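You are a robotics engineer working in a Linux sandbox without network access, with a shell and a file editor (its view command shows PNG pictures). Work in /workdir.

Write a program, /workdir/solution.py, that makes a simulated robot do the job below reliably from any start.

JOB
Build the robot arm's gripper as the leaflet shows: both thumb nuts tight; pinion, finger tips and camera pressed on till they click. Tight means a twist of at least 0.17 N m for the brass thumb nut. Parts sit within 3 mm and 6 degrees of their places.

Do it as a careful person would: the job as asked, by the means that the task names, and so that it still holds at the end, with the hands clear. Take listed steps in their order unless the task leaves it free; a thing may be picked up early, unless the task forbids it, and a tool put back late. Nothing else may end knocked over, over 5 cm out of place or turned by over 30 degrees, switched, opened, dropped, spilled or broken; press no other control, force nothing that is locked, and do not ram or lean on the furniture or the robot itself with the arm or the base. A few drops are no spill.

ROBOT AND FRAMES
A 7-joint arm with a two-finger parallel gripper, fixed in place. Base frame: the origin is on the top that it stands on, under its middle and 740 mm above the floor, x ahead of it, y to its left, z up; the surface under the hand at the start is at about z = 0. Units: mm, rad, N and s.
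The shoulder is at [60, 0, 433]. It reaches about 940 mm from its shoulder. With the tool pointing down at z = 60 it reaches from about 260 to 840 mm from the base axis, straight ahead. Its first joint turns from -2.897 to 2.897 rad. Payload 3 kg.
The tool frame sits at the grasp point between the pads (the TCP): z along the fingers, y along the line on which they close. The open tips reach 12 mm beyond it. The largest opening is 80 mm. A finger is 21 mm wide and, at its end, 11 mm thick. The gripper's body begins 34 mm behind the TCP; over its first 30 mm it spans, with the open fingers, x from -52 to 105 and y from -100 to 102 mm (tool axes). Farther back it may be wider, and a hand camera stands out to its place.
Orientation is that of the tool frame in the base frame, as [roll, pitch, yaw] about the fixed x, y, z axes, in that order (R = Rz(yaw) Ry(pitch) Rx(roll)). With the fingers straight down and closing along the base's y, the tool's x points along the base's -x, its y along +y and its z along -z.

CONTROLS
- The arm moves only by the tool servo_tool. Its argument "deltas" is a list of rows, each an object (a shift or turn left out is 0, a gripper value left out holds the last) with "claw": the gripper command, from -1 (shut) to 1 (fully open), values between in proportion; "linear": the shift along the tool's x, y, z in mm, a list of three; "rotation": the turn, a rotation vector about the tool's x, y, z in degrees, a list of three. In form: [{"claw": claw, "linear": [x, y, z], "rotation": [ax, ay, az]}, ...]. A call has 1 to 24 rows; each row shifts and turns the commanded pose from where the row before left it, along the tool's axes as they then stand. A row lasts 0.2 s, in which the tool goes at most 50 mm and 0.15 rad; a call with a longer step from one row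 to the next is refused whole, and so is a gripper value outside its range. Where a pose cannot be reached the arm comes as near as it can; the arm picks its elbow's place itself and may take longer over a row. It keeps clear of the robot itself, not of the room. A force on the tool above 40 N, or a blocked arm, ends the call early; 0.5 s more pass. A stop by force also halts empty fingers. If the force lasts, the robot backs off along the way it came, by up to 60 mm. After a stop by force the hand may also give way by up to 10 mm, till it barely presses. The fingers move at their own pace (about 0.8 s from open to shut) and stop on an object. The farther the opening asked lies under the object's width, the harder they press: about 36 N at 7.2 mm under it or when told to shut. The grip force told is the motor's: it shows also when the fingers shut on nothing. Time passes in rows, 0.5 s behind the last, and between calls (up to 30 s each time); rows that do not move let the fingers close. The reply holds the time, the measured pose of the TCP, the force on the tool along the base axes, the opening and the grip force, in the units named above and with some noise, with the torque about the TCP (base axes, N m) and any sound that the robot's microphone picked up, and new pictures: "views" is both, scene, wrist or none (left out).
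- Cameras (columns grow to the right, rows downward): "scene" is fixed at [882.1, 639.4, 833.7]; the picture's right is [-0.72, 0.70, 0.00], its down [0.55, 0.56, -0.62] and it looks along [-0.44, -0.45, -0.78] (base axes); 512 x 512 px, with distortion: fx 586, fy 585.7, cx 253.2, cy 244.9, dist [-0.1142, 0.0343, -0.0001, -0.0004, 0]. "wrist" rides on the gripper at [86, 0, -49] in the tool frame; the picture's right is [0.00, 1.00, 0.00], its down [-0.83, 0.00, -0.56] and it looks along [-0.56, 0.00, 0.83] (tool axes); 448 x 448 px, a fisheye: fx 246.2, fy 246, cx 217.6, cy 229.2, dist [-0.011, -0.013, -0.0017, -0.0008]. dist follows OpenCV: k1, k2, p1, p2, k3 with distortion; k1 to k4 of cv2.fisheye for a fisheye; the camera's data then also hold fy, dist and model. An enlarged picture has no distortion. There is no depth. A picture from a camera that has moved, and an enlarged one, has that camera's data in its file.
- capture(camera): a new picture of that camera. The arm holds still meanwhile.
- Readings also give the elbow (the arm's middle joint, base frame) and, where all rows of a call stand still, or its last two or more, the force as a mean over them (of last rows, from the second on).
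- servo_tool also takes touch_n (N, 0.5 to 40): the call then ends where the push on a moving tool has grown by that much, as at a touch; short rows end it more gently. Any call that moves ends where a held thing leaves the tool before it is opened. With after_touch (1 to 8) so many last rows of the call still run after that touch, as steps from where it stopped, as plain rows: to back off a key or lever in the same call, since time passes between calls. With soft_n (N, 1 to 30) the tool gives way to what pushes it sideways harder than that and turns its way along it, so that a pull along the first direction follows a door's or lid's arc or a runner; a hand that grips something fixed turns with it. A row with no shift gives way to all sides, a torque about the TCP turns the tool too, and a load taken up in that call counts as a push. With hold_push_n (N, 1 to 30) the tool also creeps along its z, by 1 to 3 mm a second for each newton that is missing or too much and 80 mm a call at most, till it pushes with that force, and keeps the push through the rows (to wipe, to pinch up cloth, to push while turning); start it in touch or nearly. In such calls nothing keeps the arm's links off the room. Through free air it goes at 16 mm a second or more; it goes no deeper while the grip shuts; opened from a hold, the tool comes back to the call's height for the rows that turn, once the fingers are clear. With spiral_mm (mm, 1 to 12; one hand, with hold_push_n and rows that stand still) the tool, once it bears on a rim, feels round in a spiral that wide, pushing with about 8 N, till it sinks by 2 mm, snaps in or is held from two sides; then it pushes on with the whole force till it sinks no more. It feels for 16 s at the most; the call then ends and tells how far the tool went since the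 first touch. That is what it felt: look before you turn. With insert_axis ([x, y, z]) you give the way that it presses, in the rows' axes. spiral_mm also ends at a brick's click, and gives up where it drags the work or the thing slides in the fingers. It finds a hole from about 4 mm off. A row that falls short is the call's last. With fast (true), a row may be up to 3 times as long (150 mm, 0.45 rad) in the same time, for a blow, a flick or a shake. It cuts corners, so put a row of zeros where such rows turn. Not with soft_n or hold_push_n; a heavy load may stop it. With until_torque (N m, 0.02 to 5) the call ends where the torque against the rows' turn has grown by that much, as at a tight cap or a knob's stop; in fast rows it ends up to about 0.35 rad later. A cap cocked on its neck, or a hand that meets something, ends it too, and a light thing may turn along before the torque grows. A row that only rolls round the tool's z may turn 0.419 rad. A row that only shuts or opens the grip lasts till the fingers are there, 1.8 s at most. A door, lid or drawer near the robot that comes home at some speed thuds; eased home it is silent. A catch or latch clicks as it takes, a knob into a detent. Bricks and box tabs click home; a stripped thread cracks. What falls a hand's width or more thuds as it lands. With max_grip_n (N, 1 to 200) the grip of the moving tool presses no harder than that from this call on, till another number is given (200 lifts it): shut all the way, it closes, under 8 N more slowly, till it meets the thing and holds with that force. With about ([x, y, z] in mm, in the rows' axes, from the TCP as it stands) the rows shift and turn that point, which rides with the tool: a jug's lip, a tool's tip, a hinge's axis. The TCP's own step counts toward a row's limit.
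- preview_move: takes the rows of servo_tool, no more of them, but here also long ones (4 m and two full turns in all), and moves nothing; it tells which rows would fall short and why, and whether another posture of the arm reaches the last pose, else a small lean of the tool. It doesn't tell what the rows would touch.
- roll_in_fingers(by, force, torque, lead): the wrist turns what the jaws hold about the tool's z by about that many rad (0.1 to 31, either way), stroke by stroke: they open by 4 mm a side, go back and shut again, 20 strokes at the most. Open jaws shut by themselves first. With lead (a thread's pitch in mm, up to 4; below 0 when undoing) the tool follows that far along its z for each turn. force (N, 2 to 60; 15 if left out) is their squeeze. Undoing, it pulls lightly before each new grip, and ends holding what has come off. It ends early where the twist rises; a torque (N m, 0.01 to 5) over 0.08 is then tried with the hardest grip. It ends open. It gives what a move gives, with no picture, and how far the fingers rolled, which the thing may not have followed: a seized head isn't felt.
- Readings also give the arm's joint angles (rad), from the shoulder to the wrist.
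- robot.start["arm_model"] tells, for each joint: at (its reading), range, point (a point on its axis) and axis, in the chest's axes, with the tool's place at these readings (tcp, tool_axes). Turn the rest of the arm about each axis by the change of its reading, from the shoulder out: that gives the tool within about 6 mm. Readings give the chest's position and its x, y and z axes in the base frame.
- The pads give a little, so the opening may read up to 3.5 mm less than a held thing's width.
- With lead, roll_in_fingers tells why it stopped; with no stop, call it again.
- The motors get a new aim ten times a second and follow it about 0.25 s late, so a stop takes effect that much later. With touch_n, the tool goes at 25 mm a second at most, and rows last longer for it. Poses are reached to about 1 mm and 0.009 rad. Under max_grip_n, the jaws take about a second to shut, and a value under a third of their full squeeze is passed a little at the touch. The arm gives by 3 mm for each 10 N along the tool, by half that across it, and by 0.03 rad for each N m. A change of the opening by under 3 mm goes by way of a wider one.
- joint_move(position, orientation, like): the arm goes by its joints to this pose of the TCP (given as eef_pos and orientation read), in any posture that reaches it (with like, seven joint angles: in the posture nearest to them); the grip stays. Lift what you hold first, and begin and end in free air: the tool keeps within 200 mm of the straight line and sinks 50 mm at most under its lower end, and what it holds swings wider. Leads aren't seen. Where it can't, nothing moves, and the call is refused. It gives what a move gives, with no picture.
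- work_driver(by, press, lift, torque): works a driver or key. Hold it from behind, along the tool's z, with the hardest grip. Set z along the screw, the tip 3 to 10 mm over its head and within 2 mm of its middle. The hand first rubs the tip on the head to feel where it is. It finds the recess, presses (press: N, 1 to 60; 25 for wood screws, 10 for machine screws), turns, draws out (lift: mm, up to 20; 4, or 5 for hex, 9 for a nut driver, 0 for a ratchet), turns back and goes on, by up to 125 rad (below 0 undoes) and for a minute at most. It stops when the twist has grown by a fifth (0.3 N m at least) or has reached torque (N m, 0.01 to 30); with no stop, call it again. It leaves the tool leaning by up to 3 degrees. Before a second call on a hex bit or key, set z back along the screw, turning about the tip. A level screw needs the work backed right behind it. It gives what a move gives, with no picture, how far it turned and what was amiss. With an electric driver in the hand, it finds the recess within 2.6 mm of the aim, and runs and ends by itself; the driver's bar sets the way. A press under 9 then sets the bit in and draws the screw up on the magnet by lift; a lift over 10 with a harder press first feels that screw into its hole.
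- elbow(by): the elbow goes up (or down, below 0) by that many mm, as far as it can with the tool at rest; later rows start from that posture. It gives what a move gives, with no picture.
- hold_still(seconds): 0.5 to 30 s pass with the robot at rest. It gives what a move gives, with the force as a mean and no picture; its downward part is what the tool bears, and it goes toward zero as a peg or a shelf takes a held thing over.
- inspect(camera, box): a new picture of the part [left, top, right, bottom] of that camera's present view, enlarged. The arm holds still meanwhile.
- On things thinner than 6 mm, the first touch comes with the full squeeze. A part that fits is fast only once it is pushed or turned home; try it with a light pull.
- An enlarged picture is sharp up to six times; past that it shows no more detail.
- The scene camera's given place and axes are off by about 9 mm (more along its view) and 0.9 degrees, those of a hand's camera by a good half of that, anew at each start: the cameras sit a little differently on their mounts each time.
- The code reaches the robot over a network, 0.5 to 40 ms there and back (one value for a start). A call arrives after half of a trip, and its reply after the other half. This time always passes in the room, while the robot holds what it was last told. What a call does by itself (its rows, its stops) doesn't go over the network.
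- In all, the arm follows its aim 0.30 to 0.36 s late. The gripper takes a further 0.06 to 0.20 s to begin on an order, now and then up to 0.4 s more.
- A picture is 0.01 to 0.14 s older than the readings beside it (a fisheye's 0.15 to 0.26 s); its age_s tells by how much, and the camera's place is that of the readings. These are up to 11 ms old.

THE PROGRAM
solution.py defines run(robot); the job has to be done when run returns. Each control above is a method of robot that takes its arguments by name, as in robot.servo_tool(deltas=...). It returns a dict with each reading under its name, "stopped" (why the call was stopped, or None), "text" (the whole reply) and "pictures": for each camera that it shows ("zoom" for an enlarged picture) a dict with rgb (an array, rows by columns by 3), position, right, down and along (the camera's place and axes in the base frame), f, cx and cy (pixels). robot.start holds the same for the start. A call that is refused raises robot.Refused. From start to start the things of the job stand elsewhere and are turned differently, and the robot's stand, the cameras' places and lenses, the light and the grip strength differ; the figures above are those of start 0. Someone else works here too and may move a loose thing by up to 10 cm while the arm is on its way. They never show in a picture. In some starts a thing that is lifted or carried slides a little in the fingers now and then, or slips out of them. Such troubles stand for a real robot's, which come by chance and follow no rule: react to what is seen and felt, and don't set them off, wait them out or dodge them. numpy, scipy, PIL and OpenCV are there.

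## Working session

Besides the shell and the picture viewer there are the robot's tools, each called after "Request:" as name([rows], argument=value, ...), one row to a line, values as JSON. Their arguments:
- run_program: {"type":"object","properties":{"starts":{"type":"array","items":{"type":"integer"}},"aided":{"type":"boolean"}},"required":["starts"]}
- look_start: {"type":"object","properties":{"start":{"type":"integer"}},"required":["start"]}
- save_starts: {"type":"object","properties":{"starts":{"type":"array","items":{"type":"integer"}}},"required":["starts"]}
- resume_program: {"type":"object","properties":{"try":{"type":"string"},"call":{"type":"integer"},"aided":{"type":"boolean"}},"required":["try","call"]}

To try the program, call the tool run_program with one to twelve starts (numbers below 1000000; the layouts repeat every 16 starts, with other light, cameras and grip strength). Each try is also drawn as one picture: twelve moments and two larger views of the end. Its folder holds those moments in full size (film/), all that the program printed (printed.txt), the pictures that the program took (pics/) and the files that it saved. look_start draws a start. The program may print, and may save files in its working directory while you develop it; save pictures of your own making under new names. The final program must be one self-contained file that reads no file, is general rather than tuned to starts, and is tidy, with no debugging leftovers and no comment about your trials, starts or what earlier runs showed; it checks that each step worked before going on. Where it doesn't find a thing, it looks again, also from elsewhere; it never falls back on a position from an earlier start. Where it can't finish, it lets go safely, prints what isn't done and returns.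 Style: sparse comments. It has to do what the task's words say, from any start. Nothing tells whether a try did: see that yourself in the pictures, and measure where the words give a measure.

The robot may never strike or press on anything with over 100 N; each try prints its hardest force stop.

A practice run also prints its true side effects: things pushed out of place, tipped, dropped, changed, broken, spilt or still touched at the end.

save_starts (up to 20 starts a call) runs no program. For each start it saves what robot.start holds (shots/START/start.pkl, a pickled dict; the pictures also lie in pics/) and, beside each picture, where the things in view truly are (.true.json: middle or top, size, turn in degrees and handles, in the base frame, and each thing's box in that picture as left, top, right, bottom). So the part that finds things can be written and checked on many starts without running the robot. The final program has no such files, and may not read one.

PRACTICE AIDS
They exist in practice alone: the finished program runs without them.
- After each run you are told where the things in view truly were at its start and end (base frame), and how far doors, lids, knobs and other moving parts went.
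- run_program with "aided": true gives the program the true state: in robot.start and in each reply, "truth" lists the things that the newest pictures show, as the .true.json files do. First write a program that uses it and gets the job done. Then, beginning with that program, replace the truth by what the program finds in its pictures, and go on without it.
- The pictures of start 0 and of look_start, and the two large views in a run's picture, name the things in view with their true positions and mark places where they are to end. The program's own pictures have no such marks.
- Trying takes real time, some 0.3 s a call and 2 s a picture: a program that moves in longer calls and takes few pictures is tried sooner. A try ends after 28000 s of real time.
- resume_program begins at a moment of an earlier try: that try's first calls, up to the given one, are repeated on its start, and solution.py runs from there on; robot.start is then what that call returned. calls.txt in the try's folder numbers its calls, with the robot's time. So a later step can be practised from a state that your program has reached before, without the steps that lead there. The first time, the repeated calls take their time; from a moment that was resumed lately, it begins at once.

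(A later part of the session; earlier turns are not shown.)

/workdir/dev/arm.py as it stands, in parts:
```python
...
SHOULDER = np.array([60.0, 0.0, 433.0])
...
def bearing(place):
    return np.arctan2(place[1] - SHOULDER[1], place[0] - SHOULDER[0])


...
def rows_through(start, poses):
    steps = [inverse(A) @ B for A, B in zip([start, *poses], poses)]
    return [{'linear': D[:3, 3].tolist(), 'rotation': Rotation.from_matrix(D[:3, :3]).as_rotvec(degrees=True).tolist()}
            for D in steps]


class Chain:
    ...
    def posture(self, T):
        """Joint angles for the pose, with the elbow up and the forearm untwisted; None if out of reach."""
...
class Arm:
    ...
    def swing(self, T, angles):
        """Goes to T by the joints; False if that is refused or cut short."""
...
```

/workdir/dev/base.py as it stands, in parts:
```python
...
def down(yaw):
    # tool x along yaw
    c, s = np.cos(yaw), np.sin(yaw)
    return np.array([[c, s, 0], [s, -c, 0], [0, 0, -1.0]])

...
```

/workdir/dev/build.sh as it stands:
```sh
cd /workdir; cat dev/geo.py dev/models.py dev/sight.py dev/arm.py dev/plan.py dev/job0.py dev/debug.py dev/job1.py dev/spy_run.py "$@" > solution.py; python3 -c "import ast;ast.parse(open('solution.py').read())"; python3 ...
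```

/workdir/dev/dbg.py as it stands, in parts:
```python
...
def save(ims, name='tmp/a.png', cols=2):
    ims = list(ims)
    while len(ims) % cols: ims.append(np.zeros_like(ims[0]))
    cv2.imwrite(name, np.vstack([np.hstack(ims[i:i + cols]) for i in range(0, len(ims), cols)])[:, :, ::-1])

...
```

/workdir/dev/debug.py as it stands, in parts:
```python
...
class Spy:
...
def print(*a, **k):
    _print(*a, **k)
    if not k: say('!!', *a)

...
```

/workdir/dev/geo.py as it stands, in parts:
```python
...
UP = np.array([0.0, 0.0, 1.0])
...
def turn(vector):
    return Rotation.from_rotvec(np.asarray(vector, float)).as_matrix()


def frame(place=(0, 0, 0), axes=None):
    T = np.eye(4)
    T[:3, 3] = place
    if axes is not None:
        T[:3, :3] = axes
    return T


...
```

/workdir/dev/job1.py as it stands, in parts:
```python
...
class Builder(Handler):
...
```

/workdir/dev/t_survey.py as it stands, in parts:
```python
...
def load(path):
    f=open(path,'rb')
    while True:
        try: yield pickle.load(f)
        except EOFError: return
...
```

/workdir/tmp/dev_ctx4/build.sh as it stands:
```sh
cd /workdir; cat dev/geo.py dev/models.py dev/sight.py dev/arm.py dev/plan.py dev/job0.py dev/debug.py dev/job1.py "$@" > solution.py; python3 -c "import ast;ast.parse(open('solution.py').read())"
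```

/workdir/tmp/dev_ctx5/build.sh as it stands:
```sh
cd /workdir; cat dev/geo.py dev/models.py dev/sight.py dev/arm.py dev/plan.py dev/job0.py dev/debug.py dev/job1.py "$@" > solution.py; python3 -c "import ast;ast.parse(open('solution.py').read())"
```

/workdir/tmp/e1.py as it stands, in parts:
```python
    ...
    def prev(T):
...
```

```bash
cd /workdir; cp -r dev tmp/dev_ctx7; sh dev/build.sh; cat runs/043_start15/printed.txt; python3 - <<'E'
from PIL import Image
ims=[Image.open(f'runs/043_start15/pics/{n}.png').convert('RGB') for n in ('000_scene','005_wrist','008_wrist','012_wrist','015_wrist')]
W=Image.new('RGB',(3*600,2*600))
for i,im in enumerate(ims): W.paste(im.resize((600,600)),((i%3)*600,(i//3)*600))
W.save('tmp/mast.png')
E
```

```text
dict_keys(['at', 'range', 'point', 'axis', 'slides', 'tcp', 'tool_axes']) ['stopped', 'text', 'time', 'eef_pos', 'orientation', 'contact_force', 'moment', 'grip_width', 'grasp_force', 'joint angles', 'elbow', 'chest position', 'chest axes', 'truth', 'pictures', 'arm_model']
(330, 430, 500) [ 1.01  -0.406 -0.     2.712  0.001 -0.065 -3.142]
(120, 560, 500) [ 1.465 -0.23  -0.001  2.546  0.001 -0.075 -3.143]
(330, 430, 650) [ 1.01  -0.554 -0.001  2.6    0.001 -0.104 -3.142]
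(450, 200, 600) [ 0.868 -0.855 -0.384  2.799  0.139  0.087 -3.608]
every row is in reach ['stopped', 'text', 'every row is in reach', 'truth', 'pictures']
```

View /workdir/tmp/mast.png

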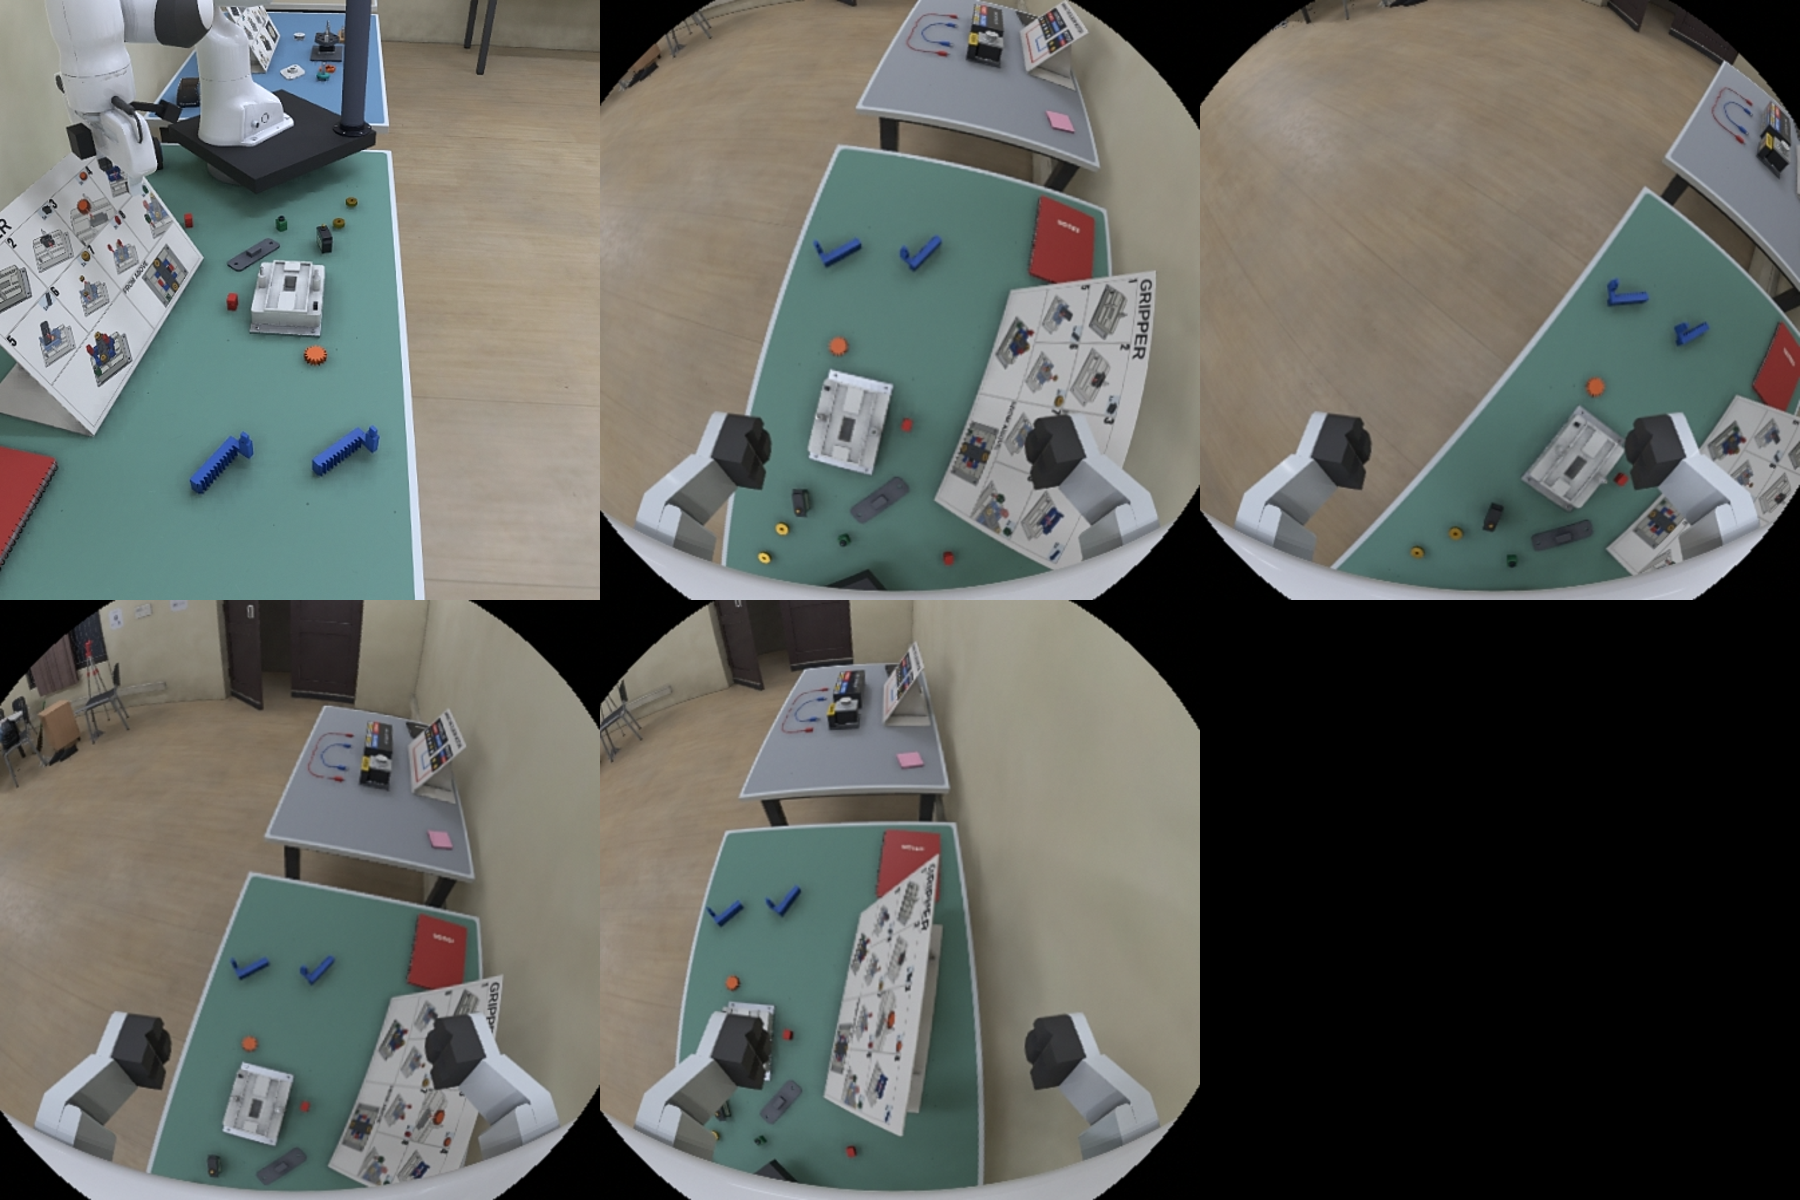

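```bash
cd /workdir; grep -n "robot's body" runs/042_start63/spy.txt | cut -c1-520 | head -12; python3 - <<'E'
import pickle,numpy as np
s=pickle.load(open('shots/15/start.pkl','rb')) if __import__('os').path.exists('shots/15/start.pkl') else None
print(s['arm_model'])
E
```

```text
342:342 servo_tool {} rows=8 | time: 587.1 | eef_pos: [-1.0, 306.9, 176.0] | orientation: [-3.141, 0.0, 0.892] | contact_force: [0.0, 0.8, -0.3] | moment: [0.0, -0.01, -0.01] | grip_width: 30.2 | grasp_force: 0.2 | joint angles: [2.796, -0.002, -1.031, 2.983, -0.007, 0.159, -2.262] | out of reach, approached as far as the arm can: row 4 (row 4: the arm would meet the robot's body; short by 18.0 mm and 0.0 rad) | joints allow a turn about the tool's z of: [0.0, -1.396]
371:371 servo_tool {'touch_n': 5} rows=4 | time: 723.4 | eef_pos: [-47.2, 296.4, 23.4] | orientation: [3.14, 0.201, 1.188] | contact_force: [-0.7, 0.0, 0.2] | moment: [-0.01, 0.01, 0.01] | grip_width: 38.3 | grasp_force: 0.0 | joint angles: [1.656, 0.665, 0.208, 2.686, 0.227, -0.037, -2.724] | joints allow a turn about the tool's z of: [0.175, 0.0] | stops so far: 1 | stopped in row 4: the arm was blocked (arm near the robot's body); the commanded pose is now the measured one
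377:377 servo_tool {} rows=2 | time: 731.1 | eef_pos: [-46.3, 300.1, 173.3] | orientation: [3.14, 0.201, 1.188] | contact_force: [-0.1, -0.6, -0.4] | moment: [0.01, 0.01, -0.02] | grip_width: 38.3 | grasp_force: 0.0 | joint angles: [1.773, 0.04, 0.131, 2.861, 0.316, 0.414, -2.726] | out of reach, approached as far as the arm can: row 1 (row 1: the arm would meet the robot's body; short by 13.0 mm and 0.0 rad) | joints allow a turn about the tool's z of: [4.712, 0.0] | stops so far: 1
378:378 servo_tool {} rows=4 | time: 732.6 | eef_pos: [-46.3, 300.1, 173.2] | orientation: [3.14, 0.201, 1.188] | contact_force: [0.5, -0.5, 0.5] | moment: [0.02, 0.04, -0.02] | grip_width: 38.3 | grasp_force: 0.0 | joint angles: [1.773, 0.04, 0.131, 2.861, 0.316, 0.414, -2.726] | out of reach, approached as far as the arm can: row 1 (row 1: the arm would meet the robot's body; short by 24.0 mm and 0.0 rad) | joints allow a turn about the tool's z of: [4.712, 0.0] | stops so far: 1
379:379 servo_tool {} rows=6 | time: 733.8 | eef_pos: [-46.3, 300.1, 173.2] | orientation: [3.14, 0.201, 1.188] | contact_force: [0.1, 0.3, -0.4] | moment: [-0.01, -0.01, -0.01] | grip_width: 38.3 | grasp_force: 0.0 | joint angles: [1.773, 0.04, 0.131, 2.861, 0.316, 0.414, -2.726] | out of reach, approached as far as the arm can: row 1 (row 1: the arm would meet the robot's body; short by 28.0 mm and 0.0 rad) | joints allow a turn about the tool's z of: [4.712, 0.0] | stops so far: 1
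380:380 servo_tool {} rows=2 | time: 735.7 | eef_pos: [-46.3, 300.1, 173.2] | orientation: [3.14, 0.201, 1.188] | contact_force: [0.4, -0.1, 0.0] | moment: [0.01, -0.01, 0.0] | grip_width: 38.3 | grasp_force: 0.0 | joint angles: [1.773, 0.04, 0.131, 2.861, 0.316, 0.414, -2.726] | out of reach, approached as far as the arm can: row 1 (row 1: the arm would meet the robot's body; short by 19.0 mm and 0.0 rad) | joints allow a turn about the tool's z of: [4.712, 0.0] | stops so far: 1
381:381 servo_tool {} rows=4 | time: 737.0 | eef_pos: [-46.3, 300.1, 173.2] | orientation: [3.14, 0.201, 1.188] | contact_force: [-0.4, 0.3, -0.2] | moment: [0.0, -0.02, 0.02] | grip_width: 38.3 | grasp_force: 0.0 | joint angles: [1.773, 0.04, 0.131, 2.861, 0.316, 0.414, -2.726] | out of reach, approached as far as the arm can: row 1 (row 1: the arm would meet the robot's body; short by 23.0 mm and 0.0 rad) | joints allow a turn about the tool's z of: [4.712, 0.0] | stops so far: 1
382:382 servo_tool {} rows=6 | time: 738.2 | eef_pos: [-46.3, 300.2, 173.2] | orientation: [3.14, 0.201, 1.188] | contact_force: [-0.3, 0.4, -0.8] | moment: [0.02, 0.01, -0.01] | grip_width: 38.3 | grasp_force: 0.1 | joint angles: [1.773, 0.04, 0.131, 2.861, 0.316, 0.414, -2.726] | out of reach, approached as far as the arm can: row 1 (row 1: the arm would meet the robot's body; short by 28.0 mm and 0.0 rad) | joints allow a turn about the tool's z of: [4.712, 0.0] | stops so far: 1
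383:383 servo_tool {} rows=2 | time: 740.1 | eef_pos: [-46.3, 300.2, 173.2] | orientation: [3.14, 0.201, 1.188] | contact_force: [0.3, 1.2, -0.4] | moment: [0.01, 0.0, 0.0] | grip_width: 38.3 | grasp_force: 0.0 | joint angles: [1.773, 0.04, 0.131, 2.861, 0.316, 0.414, -2.726] | out of reach, approached as far as the arm can: row 1 (row 1: the arm would meet the robot's body; short by 18.0 mm and 0.0 rad) | joints allow a turn about the tool's z of: [4.712, 0.0] | stops so far: 1
384:384 servo_tool {} rows=4 | time: 741.5 | eef_pos: [-46.3, 300.1, 173.2] | orientation: [3.14, 0.201, 1.188] | contact_force: [0.9, -0.5, -0.1] | moment: [-0.02, -0.01, -0.01] | grip_width: 38.3 | grasp_force: 0.1 | joint angles: [1.773, 0.04, 0.131, 2.861, 0.316, 0.414, -2.726] | out of reach, approached as far as the arm can: row 1 (row 1: the arm would meet the robot's body; short by 23.0 mm and 0.0 rad) | joints allow a turn about the tool's z of: [4.712, 0.0] | stops so far: 1
385:385 servo_tool {} rows=6 | time: 742.7 | eef_pos: [-46.3, 300.1, 173.2] | orientation: [3.14, 0.201, 1.188] | contact_force: [0.2, 0.2, 0.5] | moment: [0.02, -0.02, 0.0] | grip_width: 38.3 | grasp_force: 0.0 | joint angles: [1.773, 0.04, 0.131, 2.861, 0.316, 0.414, -2.726] | out of reach, approached as far as the arm can: row 1 (row 1: the arm would meet the robot's body; short by 27.0 mm and 0.0 rad) | joints allow a turn about the tool's z of: [4.712, 0.0] | stops so far: 1
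386:386 servo_tool {} rows=2 | time: 744.8 | eef_pos: [-46.3, 300.1, 173.2] | orientation: [3.14, 0.201, 1.188] | contact_force: [-0.1, 0.5, 0.0] | moment: [0.03, 0.0, -0.01] | grip_width: 38.3 | grasp_force: 0.1 | joint angles: [1.773, 0.04, 0.131, 2.861, 0.316, 0.414, -2.726] | out of reach, approached as far as the arm can: row 1 (row 1: the arm would meet the robot's body; short by 18.0 mm and 0.0 rad) | joints allow a turn about the tool's z of: [4.712, 0.0] | stops so far: 1
{'at': [0.66741, 0.13561, 0.01169, 2.35811, -0.00262, 0.64787, 0.68103], 'range': [[-2.86234, 2.86234], [-1.72788, 1.72788], [-2.86234, 2.86234], [0.10472, 3.03687], [-2.86234, 2.86234], [-0.57596, 3.12414], [-3.64774, 2.07694]], 'point': [[60.0, 0.0, 0.0], [60.0, 0.0, 0.0], [93.6, 26.4, 313.1], [157.2, 77.8, 302.0], [388.4, 265.0, 45.6], [388.4, 265.0, 45.6], [456.8, 320.4, -61.4]], 'axis': [[0.0, 0.0, 1.0], [-0.6189, 0.7855, 0.0], [0.1062, 0.0837, 0.9908], [-0.628, 0.7782, 0.0016], [0.4689, 0.38, -0.7973], [-0.6297, 0.7768, 0.0], [0.0, 0.0, -1.0]], 'slides': [False, False, False, False, False, False, False], 'tcp': [456.8, 320.4, -161.4], 'tool_axes': [[-1.0, -0.0001, 0.0], [-0.0001, 1.0, 0.0], [0.0, 0.0, -1.0]]}
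```

```bash
cd /workdir; cat > dev/exp_mast.py <<'E'


def run(robot):
    robot = Spy(robot)
    b = Builder(robot); arm = b.arm
    def go(T):
        a = arm.chain.posture(T)
        ok = a is not None and arm.swing(T, a)
        return ok
    for place, lean in (((250, 520, 380), -0.4), ((-20, 520, 380), -0.4)):
        T = frame(place, down(bearing(place)) @ turn((0, lean, 0)))
        if go(T):
            robot.hold_still(seconds=0.5)
            robot.capture(camera='wrist'); robot.capture(camera='scene')
    out = []
    for brg in (0.8, 1.3, 1.6, 1.9, 2.15):
        for wrist in (-1.5, 0, 1.57, 3.0):
            d = np.array([np.cos(brg), np.sin(brg), 0])
            base = SHOULDER * (1, 1, 0)
            T0 = frame(base + 480 * d + 250 * UP, down(wrist + np.pi + brg))
            if not go(T0):
                print('no go', brg, wrist); continue
            for z in (20, 80, 130, 180, 250, 330):
                poses = [frame(base + r * d + z * UP, T0[:3, :3]) for r in 480 - np.r_[0, 60 + 10 * np.arange(23)]]
                r = robot.preview_move(deltas=rows_through(arm.aim, poses))
                out.append((brg, wrist, z, r['text']))
    import json
    json.dump(out, open('prev.json', 'w'))
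    print(out[0], out[-1])
E
sh dev/build.sh dev/exp_mast.py
```

```text
(no output)
```

Request:
run_program(starts=[15], aided=true)

```text
start 15: the program ran to its end; ended at 75 s after 124 calls; force stops 0; side effects: none; picture: runs/044_start15/film.png
truly, at the start (base frame, mm): black gripper servo middle [100.0, 371.0, 23.0], turned 63.0 degrees; blue toothed jaw middle [402.0, 749.0, 29.0], turned 179.0 degrees; blue toothed jaw middle [536.0, 660.0, 29.0], turned -165.0 degrees; grey bridge plate middle [221.0, 303.0, 8.0], turned -83.0 degrees; orange pinion middle [307.0, 581.0, 6.0], turned 71.0 degrees; red finger tip middle [337.0, 399.0, 12.0], turned 131.0 degrees; red finger tip middle [261.0, 131.0, 12.0], turned -31.0 degrees; brass thumb nut middle [-48.0, 295.0, 7.0], turned 63.0 degrees; brass thumb nut middle [29.0, 337.0, 7.0], turned -124.0 degrees; green camera middle [123.0, 267.0, 14.0], turned -8.0 degrees; leaflet middle [529.0, 298.0, 133.0], turned -144.0 degrees
truly, at the end (base frame, mm): black gripper servo middle [100.0, 371.0, 23.0], turned 63.0 degrees; blue toothed jaw middle [402.0, 749.0, 29.0], turned 179.0 degrees; blue toothed jaw middle [536.0, 660.0, 29.0], turned -165.0 degrees; grey bridge plate middle [221.0, 303.0, 8.0], turned -83.0 degrees; orange pinion middle [307.0, 581.0, 6.0], turned 71.0 degrees; red finger tip middle [337.0, 399.0, 12.0], turned 131.0 degrees; red finger tip middle [261.0, 131.0, 12.0], turned -31.0 degrees; brass thumb nut middle [-48.0, 295.0, 7.0], turned 63.0 degrees; brass thumb nut middle [29.0, 337.0, 7.0], turned -124.0 degrees; green camera middle [123.0, 267.0, 14.0], turned -8.0 degrees
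no go 2.15 -1.5
no go 2.15 0
no go 2.15 1.57
no go 2.15 3.0
(0.8, -1.5, 20, "would fall short: row 19, 20, 21, 22, 23, 24 (row 19: the arm would meet the robot's body; short by 4.0 mm and 0.0 rad; no clear posture reaches the last pose from here)") (1.9, 3.0, 330, "would fall short: row 21, 22, 23, 24 (row 21: the arm would meet the robot's body; short by 4.0 mm and 0.0 rad; no clear posture reaches the last pose from here; it does with the tool turned by [-0.14, -0.209, 0.0] rad about the base axes)")
```

```bash
cd /workdir; python3 - <<'E'
import json,re
o=json.load(open('runs/044_start15/prev.json'))
from collections import defaultdict
t=defaultdict(list)
for b,w,z,x in o:
    m=re.search(r'\(row (\d+): (.*?); short by ([\d.]+)',x)
    if m:
        n=int(m[1]); r=480-(0 if n==1 else 60+10*(n-2))
        t[b,w].append(f"{r+float(m[3]):4.0f}{'B' if 'body' in m[2] else '?'}")
    else: t[b,w].append('  -  ')
print('z        20 80 130 180 250 330')
for k,v in t.items(): print(k,*v)
print(set(re.sub(r'[\d.]+','',x)[:200].split('(row')[-1][:60] for *_,x in o))
E
ls runs/044_start15/pics; python3 - <<'E'
from PIL import Image
import glob
fs=sorted(glob.glob('/workdir/runs/044_start15/pics/00[1-9]*.png'))
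W=Image.new('RGB',(2*700,2*700))
for i,f in enumerate(fs[:4]): W.paste(Image.open(f).convert('RGB').resize((700,700)),((i%2)*700,(i//2)*700))
W.save('/workdir/tmp/mast.png')
E
```

```text
z        20 80 130 180 250 330
(0.8, -1.5)  254B  213?  206B  254?  275B  257B
(0.8, 0)  259B  213?  208B  254B  274B  235B
(0.8, 1.57)  261B  214B  209?  254B  276B  236B
(0.8, 3.0)  251B   -     -    272?  276B  233B
(1.3, -1.5)  336B  292B  205B  259B  275B  251B
(1.3, 0)  338B  234B  207B  258B  275B  235B
(1.3, 1.57)  338B  291B  208B  258B  277B  236B
(1.3, 3.0)  292B  218B   -    272?  277B  234B
(1.6, -1.5)  325B  282B  204B  266B  284B  254?
(1.6, 0)  328B  234B  206B  264B  277B  235B
(1.6, 1.57)  328B  280B  207B  264B  277B  236B
(1.6, 3.0)  280B  237B   -    272?  282B  234B
(1.9, -1.5)  349B  295B  259?  288B  281?  254?
(1.9, 0)  349B  263B  206B  287B  291B  237B
(1.9, 1.57)  345B  295B  211B  301B  291B  237B
(1.9, 3.0)  297B  254B   -    287B  281B  234B
{'every row is in reach', ' : joint ,  at its end ( is at the shoulder); short by  mm a', " : the arm would meet the robot's body; short by  mm and  ra", ' : joint  at its end ( is at the shoulder); short by  mm and'}
000_scene.json
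000_scene.png
000_wrist.json
000_wrist.png
004_wrist.json
004_wrist.png
005_scene.json
005_scene.png
008_wrist.json
008_wrist.png
009_scene.json
009_scene.png
```

View /workdir/tmp/mast.png

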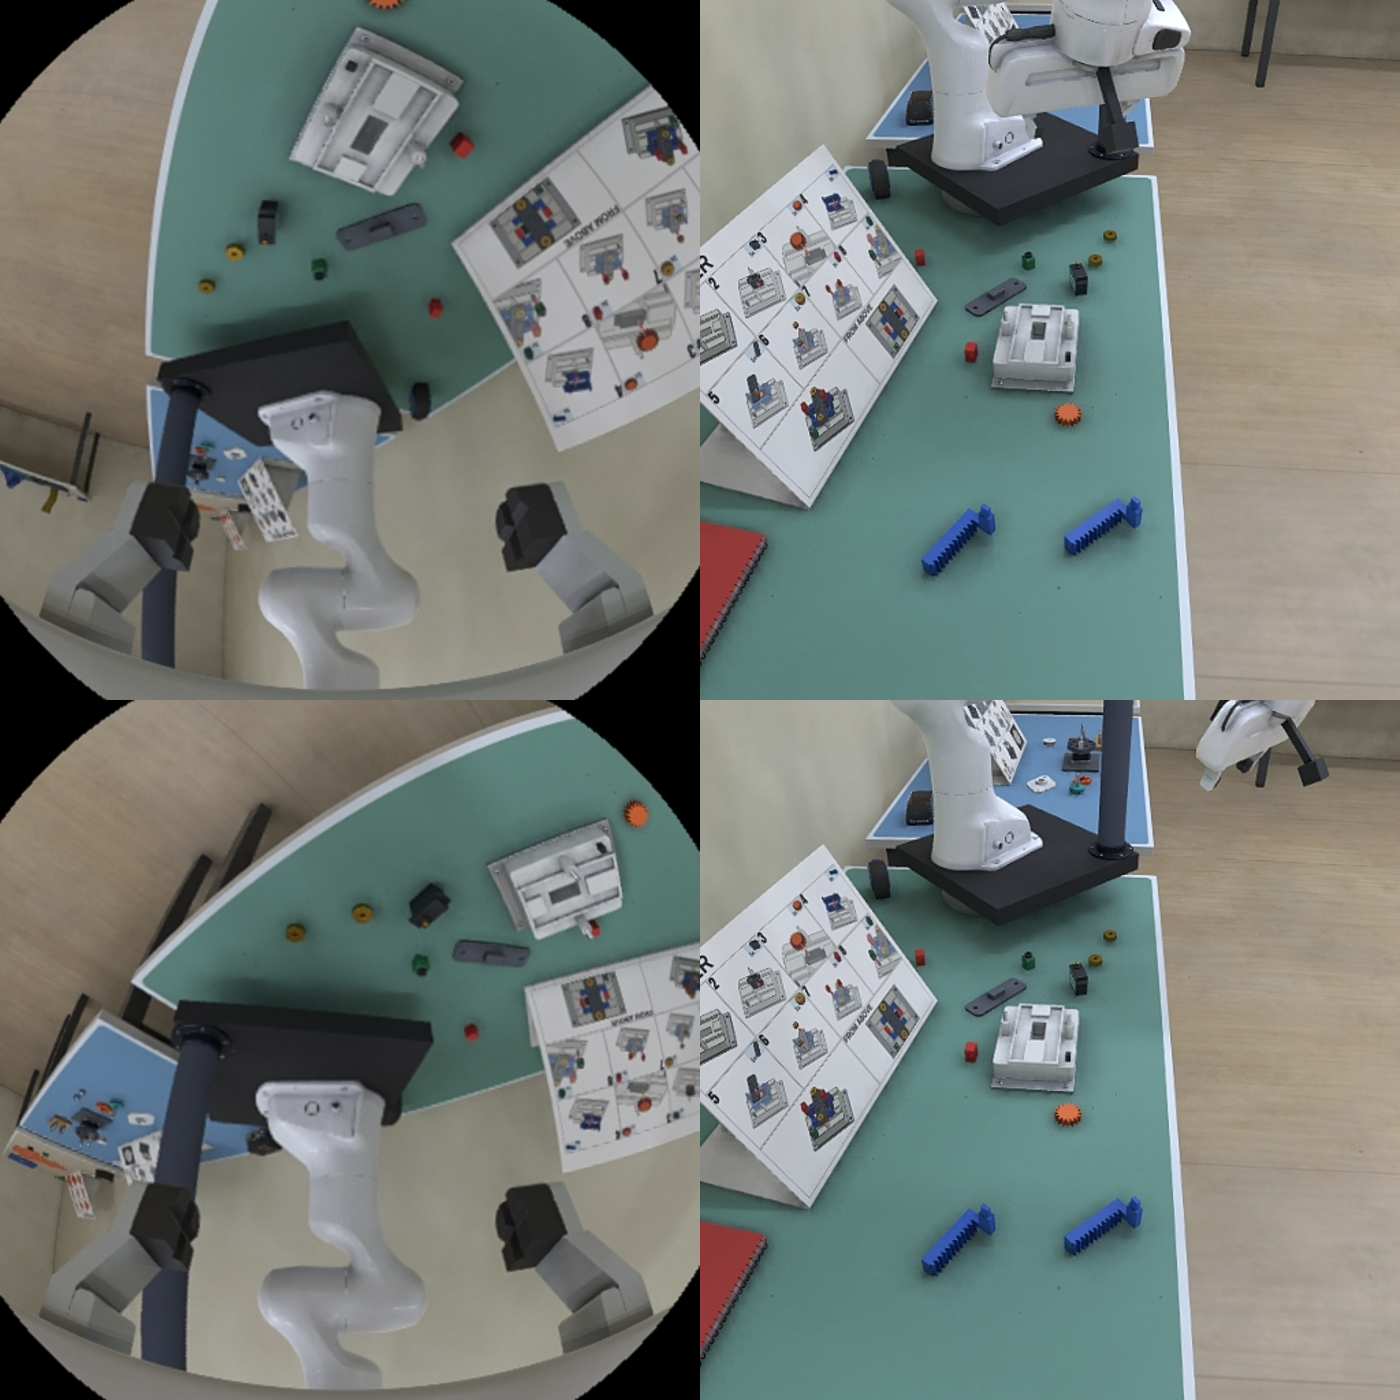

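```bash
cd /workdir; ls -la runs/*/log.pkl | awk '{print $5/1e6, $9}'; cat dev/t_exam2.py dev/base.py; cat dev/rep.sh; df -h . | tail -1
```

```text
8.43728 runs/012_start0/log.pkl
4.82308 runs/014_start1/log.pkl
6.63822 runs/014_start7/log.pkl
4.82308 runs/015_start1/log.pkl
9.05508 runs/017_start6/log.pkl
14.4972 runs/018_start2/log.pkl
36.8462 runs/024_start7/log.pkl
8.44993 runs/025_start2/log.pkl
33.8286 runs/025_start7/log.pkl
30.2054 runs/026_start2/log.pkl
28.3818 runs/026_start7/log.pkl
26.5572 runs/027_start2/log.pkl
39.8382 runs/029_start2/log.pkl
39.8386 runs/029_start9/log.pkl
8.44978 runs/030_start9/log.pkl
8.44978 runs/031_start9/log.pkl
8.45048 runs/032_start9/log.pkl
36.2194 runs/033_start21/log.pkl
40.4773 runs/038_start38/log.pkl
38.0594 runs/042_start34/log.pkl
import sys
sys.argv, args = sys.argv[:1], sys.argv[1:]
exec(open('dev/t_survey.py').read().split("if __name__")[0])
DEBUG = lambda **k: print('   ',[(round(float(o.score),2),round(float(o.pose[2,2]),2),round(float(o.points[:,2].min()),1)) for o in k['options']])
recs = [d for path in args[0].split(',') for d in load(path) if 'examine' in d and len(d['examine'])>1 and (len(args)<2 or d['part'][0] in args[1])]
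sel = range(len(recs))
for i in sel:
    d = recs[i]; views = [view_of(v) for v in d['examine']]; part = Thing(*d['part']); t0 = time.time()
    f = find_lying(views, d['table'], part.kind, part.middle, [Thing(*t) for t in d['others']])
    t = sorted(d['truth'], key=lambda t: np.linalg.norm(np.array(t['centre']) - (f or part).middle))[:1]
    print(i, part.kind, f and (f.middle, f.pose[:3, 2], round(f.score, 2)), [(u['centre'], u['tilt']) for u in t], round(time.time() - t0, 1))
import numpy as np, cv2, pickle, json
from scipy.spatial.transform import Rotation as Rot

def pose(r):
    return np.array(r['eef_pos'], float), Rot.from_euler('xyz', r['orientation']).as_matrix()

def down(yaw):
    # tool x along yaw
    c, s = np.cos(yaw), np.sin(yaw)
    return np.array([[c, s, 0], [s, -c, 0], [0, 0, -1.0]])

class Arm:
    def __init__(s, robot):
        s.r = robot; s.last = robot.start
        s.p, s.R = pose(s.last)
    def go(s, p, R=None, step=45, **kw):
        p = np.array(p, float); R = s.R if R is None else R
        rv = Rot.from_matrix(s.R.T @ R).as_rotvec()
        n = int(max(1, np.ceil(np.linalg.norm(p - s.p) / step), np.ceil(np.linalg.norm(rv) / 0.14)))
        rows = []
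        Rk = s.R
        for i in range(n):
            rows.append({'linear': (Rk.T @ (p - s.p) / n).tolist(), 'rotation': np.degrees(rv / n).tolist()})
            Rk = Rk @ Rot.from_rotvec(rv / n).as_matrix()
        for i in range(0, n, 24):
            s.last = s.r.servo_tool(deltas=rows[i:i + 24], **kw)
        s.p, s.R = p, R
        print('go', p.round(1), s.last['eef_pos'], s.last['orientation'], s.last['stopped'])
        return s.last

def project(pic, P):
    P = np.atleast_2d(np.asarray(P, float))
    Rc = np.array([pic['right'], pic['down'], pic['along']])
    q = (P - np.array(pic['position'])) @ Rc.T
    fy = pic.get('fy', pic['f']); m = pic.get('model')
    if m == 'fisheye':
        r = np.hypot(q[:, 0], q[:, 1]); th = np.arctan2(r, q[:, 2]); k = pic['dist']
        td = th * (1 + k[0] * th**2 + k[1] * th**4 + k[2] * th**6 + k[3] * th**8)
        xy = q[:, :2] * (td / np.maximum(r, 1e-9))[:, None]
    else:
        xy = q[:, :2] / q[:, 2:]
        if m == 'radial':
            k1, k2, p1, p2, k3 = pic['dist']; x, y = xy.T; r2 = x * x + y * y
            g = 1 + k1 * r2 + k2 * r2**2 + k3 * r2**3
            xy = np.c_[x * g + 2 * p1 * x * y + p2 * (r2 + 2 * x * x), y * g + p1 * (r2 + 2 * y * y) + 2 * p2 * x * y]
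    return xy * [pic['f'], fy] + [pic['cx'], pic['cy']]

def zoom_at(robot, cam, pic, P, half):
    u, v = project(pic, P)[0]
    d = np.linalg.norm(np.array(P) - pic['position'])
    h = half / d * pic['f']
    n = pic['rgb'].shape[0]
    b = [int(max(0, u - h)), int(max(0, v - h)), int(min(n, u + h)), int(min(n, v + h))]
    return robot.inspect(camera=cam, box=b)
cd /workdir; for d in runs/$1_*; do echo "== $d"; grep -E "tight|SLID|DROP|missed|!!|examined|SPIRAL" $d/say.txt | grep -v "is built" | sed -E 's/^(tight [0-9.]+ [0-9.]+).*/\1/; s/np.float64//g' | cut -c1-150; done
/dev/vda        252G  2.5G   79G   4% /
```

```bash
cd /workdir; cat dev/fake.py dev/t_dry.py dev/dry.sh; grep -n -i "servo" -A12 runs/042_start39/say.txt | head -60
```

```text
import sys,json,pickle,time
exec(''.join(open(f'dev/{n}.py').read() for n in ('geo','models','sight','arm','plan','job0')))
DEBUG=lambda **k:None
say=lambda *a:None
Scout.say=lambda *a:None
exec(open('dev/job1.py').read())
np.set_printoptions(precision=2,suppress=True,linewidth=200)
def load(path):
    f=open(path,'rb')
    while True:
        try: yield pickle.load(f)
        except EOFError: return
class R:
    start=pickle.load(open('shots/1/start.pkl','rb'))
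    Refused=ValueError
def fake(things):
    b=Builder(R); arm=b.arm
    b.room.fixed=[t for t in things if t.kind in('stand','housing','peg','leaflet','wall')]
    b.room.housing=b.room.fixed[1]
    b.room.loose=[t for t in things if t not in b.room.fixed]
    def along(c):
        if len(c)>1: arm.aim=arm.pose=c[-1]; arm.angles=arm.chain.posture(c[-1]) if not np.allclose(c[0],c[-1]) else arm.angles
        return True
    def swing(T,a): arm.aim=arm.pose=T; arm.angles=a; return True
    arm.along,arm.swing=along,swing
    return b
def place(b,T): b.arm.aim=b.arm.pose=T; b.arm.angles=b.arm.chain.posture(T)
# dry run of all planning with a kinematic arm: python t_dry.py jitter seed layouts...
exec(open('dev/fake.py').read())
LAY=pickle.load(open('dev/layouts.pkl','rb'))
def dry(i,jit,seed):
    rng=np.random.default_rng(seed*100+i); d=LAY[i]; notes=[]
    housing=Thing('housing',d['H']); leaflet=Thing('leaflet',d['L'])
    back=apply(inverse(housing.pose),leaflet.pose[:3,3])[1]
    b=Builder(R); arm=b.arm; room=b.room; room.housing=housing
    room.fixed+=[housing,Thing('peg',d['H']),leaflet,Thing('wall',housing.pose@flat(0,back,0,np.pi*(back>0)))]
    room.loose=[Thing(*p[:2]) for p in d['parts']]
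    room.bare=cv2.morphologyEx(d['bare'].astype(np.uint8),cv2.MORPH_CLOSE,np.ones((41,41),np.uint8))>0
    for p in room.loose:
        p.pose=shifted(p.pose,(*rng.normal(0,.7,2),0))@flat(0,0,0,rng.normal(0,.02))
        if rng.random()<jit:
            tree=cKDTree(room.points(p)[:,:2])
            for _ in range(50):
                a=rng.uniform(0,6.28); q=Thing(p.kind,shifted(p.pose,rng.uniform(40,100)*np.array([np.cos(a),np.sin(a),0]))@flat(0,0,0,rng.uniform(-.5,.5)))
                if tree.query(q.points[:,:2])[0].min()>15 and 230<np.hypot(*q.middle[:2])<860 and sample(room.bare.astype(np.float32),q.points[None,::10,:2]/CELL+220).min()>.5:
                    p.pose=q.pose; break
    def go(T,a=None):
        a=arm.chain.posture(T) if a is None else a
        if a is None: notes.append(f'UNREACH{T[:3,3].round()}')
        else: arm.angles=a
        arm.aim=arm.pose=T.copy(); return True
    arm.follow=lambda poses,**k: go(poses[-1])
    arm.swing=go
    arm.settle=go; arm.ease_off=lambda:None
    def grip(o,f=200): arm.width=o if o>0 else b.next_width
    arm.grip=grip
    class V: pass
    def look(p,h): v=V(); v.pose=arm.pose@arm.mount; return v
    arm.look=look
    def look_closer(part,*a):
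        if not b.go_and_look(part.middle,100,230,part=part): notes.append(f'NOVIEW {part.kind}{part.middle.round()}')
        return part
    b.look_closer=b.examine=look_closer
    b.survey=lambda *a:None
    b.confirm=lambda p:None
    def size_up(part,g): b.grip,b.held=g,Thing(part.kind,inverse(g.square))
    b.size_up=size_up
    pick=b.pick
    def pick2(part,g,o):
        b.next_width=g.width-1; ok=pick(part,g,o)
        notes.append((part.kind[:3] if ok else 'x')+('' if g in GRIPS[part.kind] else '*')); return ok
    b.pick=pick2
    locate=b.locate
    def locate2(kind):
        if sum('cannot get' in n for n in notes)>2: raise GiveUp('stuck')
        return locate(kind)
    b.locate=locate2
    def insert(step,seat):
        P=seat@inverse(b.held.pose)
        if clearance(P,hand_blocks(b.grip.width+6),room.points())<.3: notes.append('TIGHTSEAT')
        go(P); arm.clicked=True; return True
    b.insert=insert; b.screw_down=lambda *a:None; b.is_seated=lambda p:True
    globals()['print']=lambda *a:notes.append('<'+' '.join(map(str,a))+'>')
    go(frame(pickle.load(open(f'shots/{i}/start.pkl','rb'))['eef_pos'],down(np.pi))); t=time.time()
    notes.append(f'g{b.gauge()(arm.pose):.0f}')
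    if not b.go_and_look(housing.pose[:3,3]+30*UP,200,250): notes.append('NOFIRST')
    try:
        b.clear_surroundings()
        for s in STEPS: b.fit(s)
        res='ok'
    except GiveUp as e: res=f'FAIL {e} {[(p.kind,p.pose[:2,3].round(),round(np.degrees(yaw_of(p.pose)))) for p in room.loose if p.kind==STEPS[len(room.fitted)].kind]}'
    b.withdraw()
    del globals()['print']
    print(i,seed,res,round(time.time()-t),' '.join(notes)[:400],flush=True)
    return b
if __name__=='__main__':
    for i in sys.argv[3:]: dry(int(i),float(sys.argv[1]),int(sys.argv[2]))
cd /workdir; export OMP_NUM_THREADS=1 OPENBLAS_NUM_THREADS=1
python3 dev/t_dry.py $1 $2 0 1 2 3 4 5 6 7 > tmp/p0.txt 2>&1 & python3 dev/t_dry.py $1 $2 8 9 10 11 12 13 14 15 > tmp/p1.txt 2>&1; wait; cat tmp/p0.txt tmp/p1.txt
4:== servo 54.0
5:located servo [422.2 164.3] -115 0.8 0.9
6-close [0.1 0.1] -0.006 0.83
7-down 69.0 [ -77.3 -119.7   43. ] F [-0.3  0.5  0.1] w 34.5
8-held [0.5 0.  0. ] [-0.3  0.1  0. ] 0.79 w 18.8 20.0 ('true', array([0.5, 0.2, 0.1]), 0)
9-DROPPED 72.8 [ -77.8 -119.5   63.1] F [-0.6  0.  -1. ] w 0.0
10:!! Servo: the servo slipped out of the fingers.
11:examined servo [425.3 180.6  23.1] up [0. 0. 1.] low -0.0 0.69 3 [('servo', [425.0, 180.0, 23.0], 54.0, 0)]
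12-close [-0.2  0.1] 0.003 0.7
13-down 127.7 [ -79.6 -114.    42.4] F [ 0.  -0.5  0.3] w 34.3
14-held [ 0.1  0.  -0.9] [-0.2  0.   0. ] 0.68 w 18.9 20.0 ('true', array([-0.2,  0. ,  0.1]), 0)
15-slide [-0.  0.  0.] [ 0. -0.  0.] 0.0 0.69 0.69 ('true', array([ 0.2, -0.3,  0.1]), 0) 
16-in 142.7 [-17.4  -0.6  48.8] F [-0.4 -0.4 -0.2] w 18.9 stopped in row 12: the force on the tool changed b
17-pressed, left 0.2 144.5 [-17.4  -0.6  48.8] F [-1.4 -1.1  4.4] w 18.9
18-seated [-0.2  0.2] 0.006 0.71 [(array([-10. ,  -0.2,  30.5]), 45.0, 0)]
19-== pinion 150.6
20-located pinion [505.4 503.9] 14 0.86 0.99
21-close [-0.4 -0.5] 0.002 1.0
22-down 166.8 [213.5  58.3  15.2] F [ 0.4  0.  -0.4] w 48.9
23-held [0.2 0.  0.3] [0.3 0.1 0. ] 0.97 w 34.3 35.3 ('true', array([-0.6,  0.5,  0.1]), 0)
```

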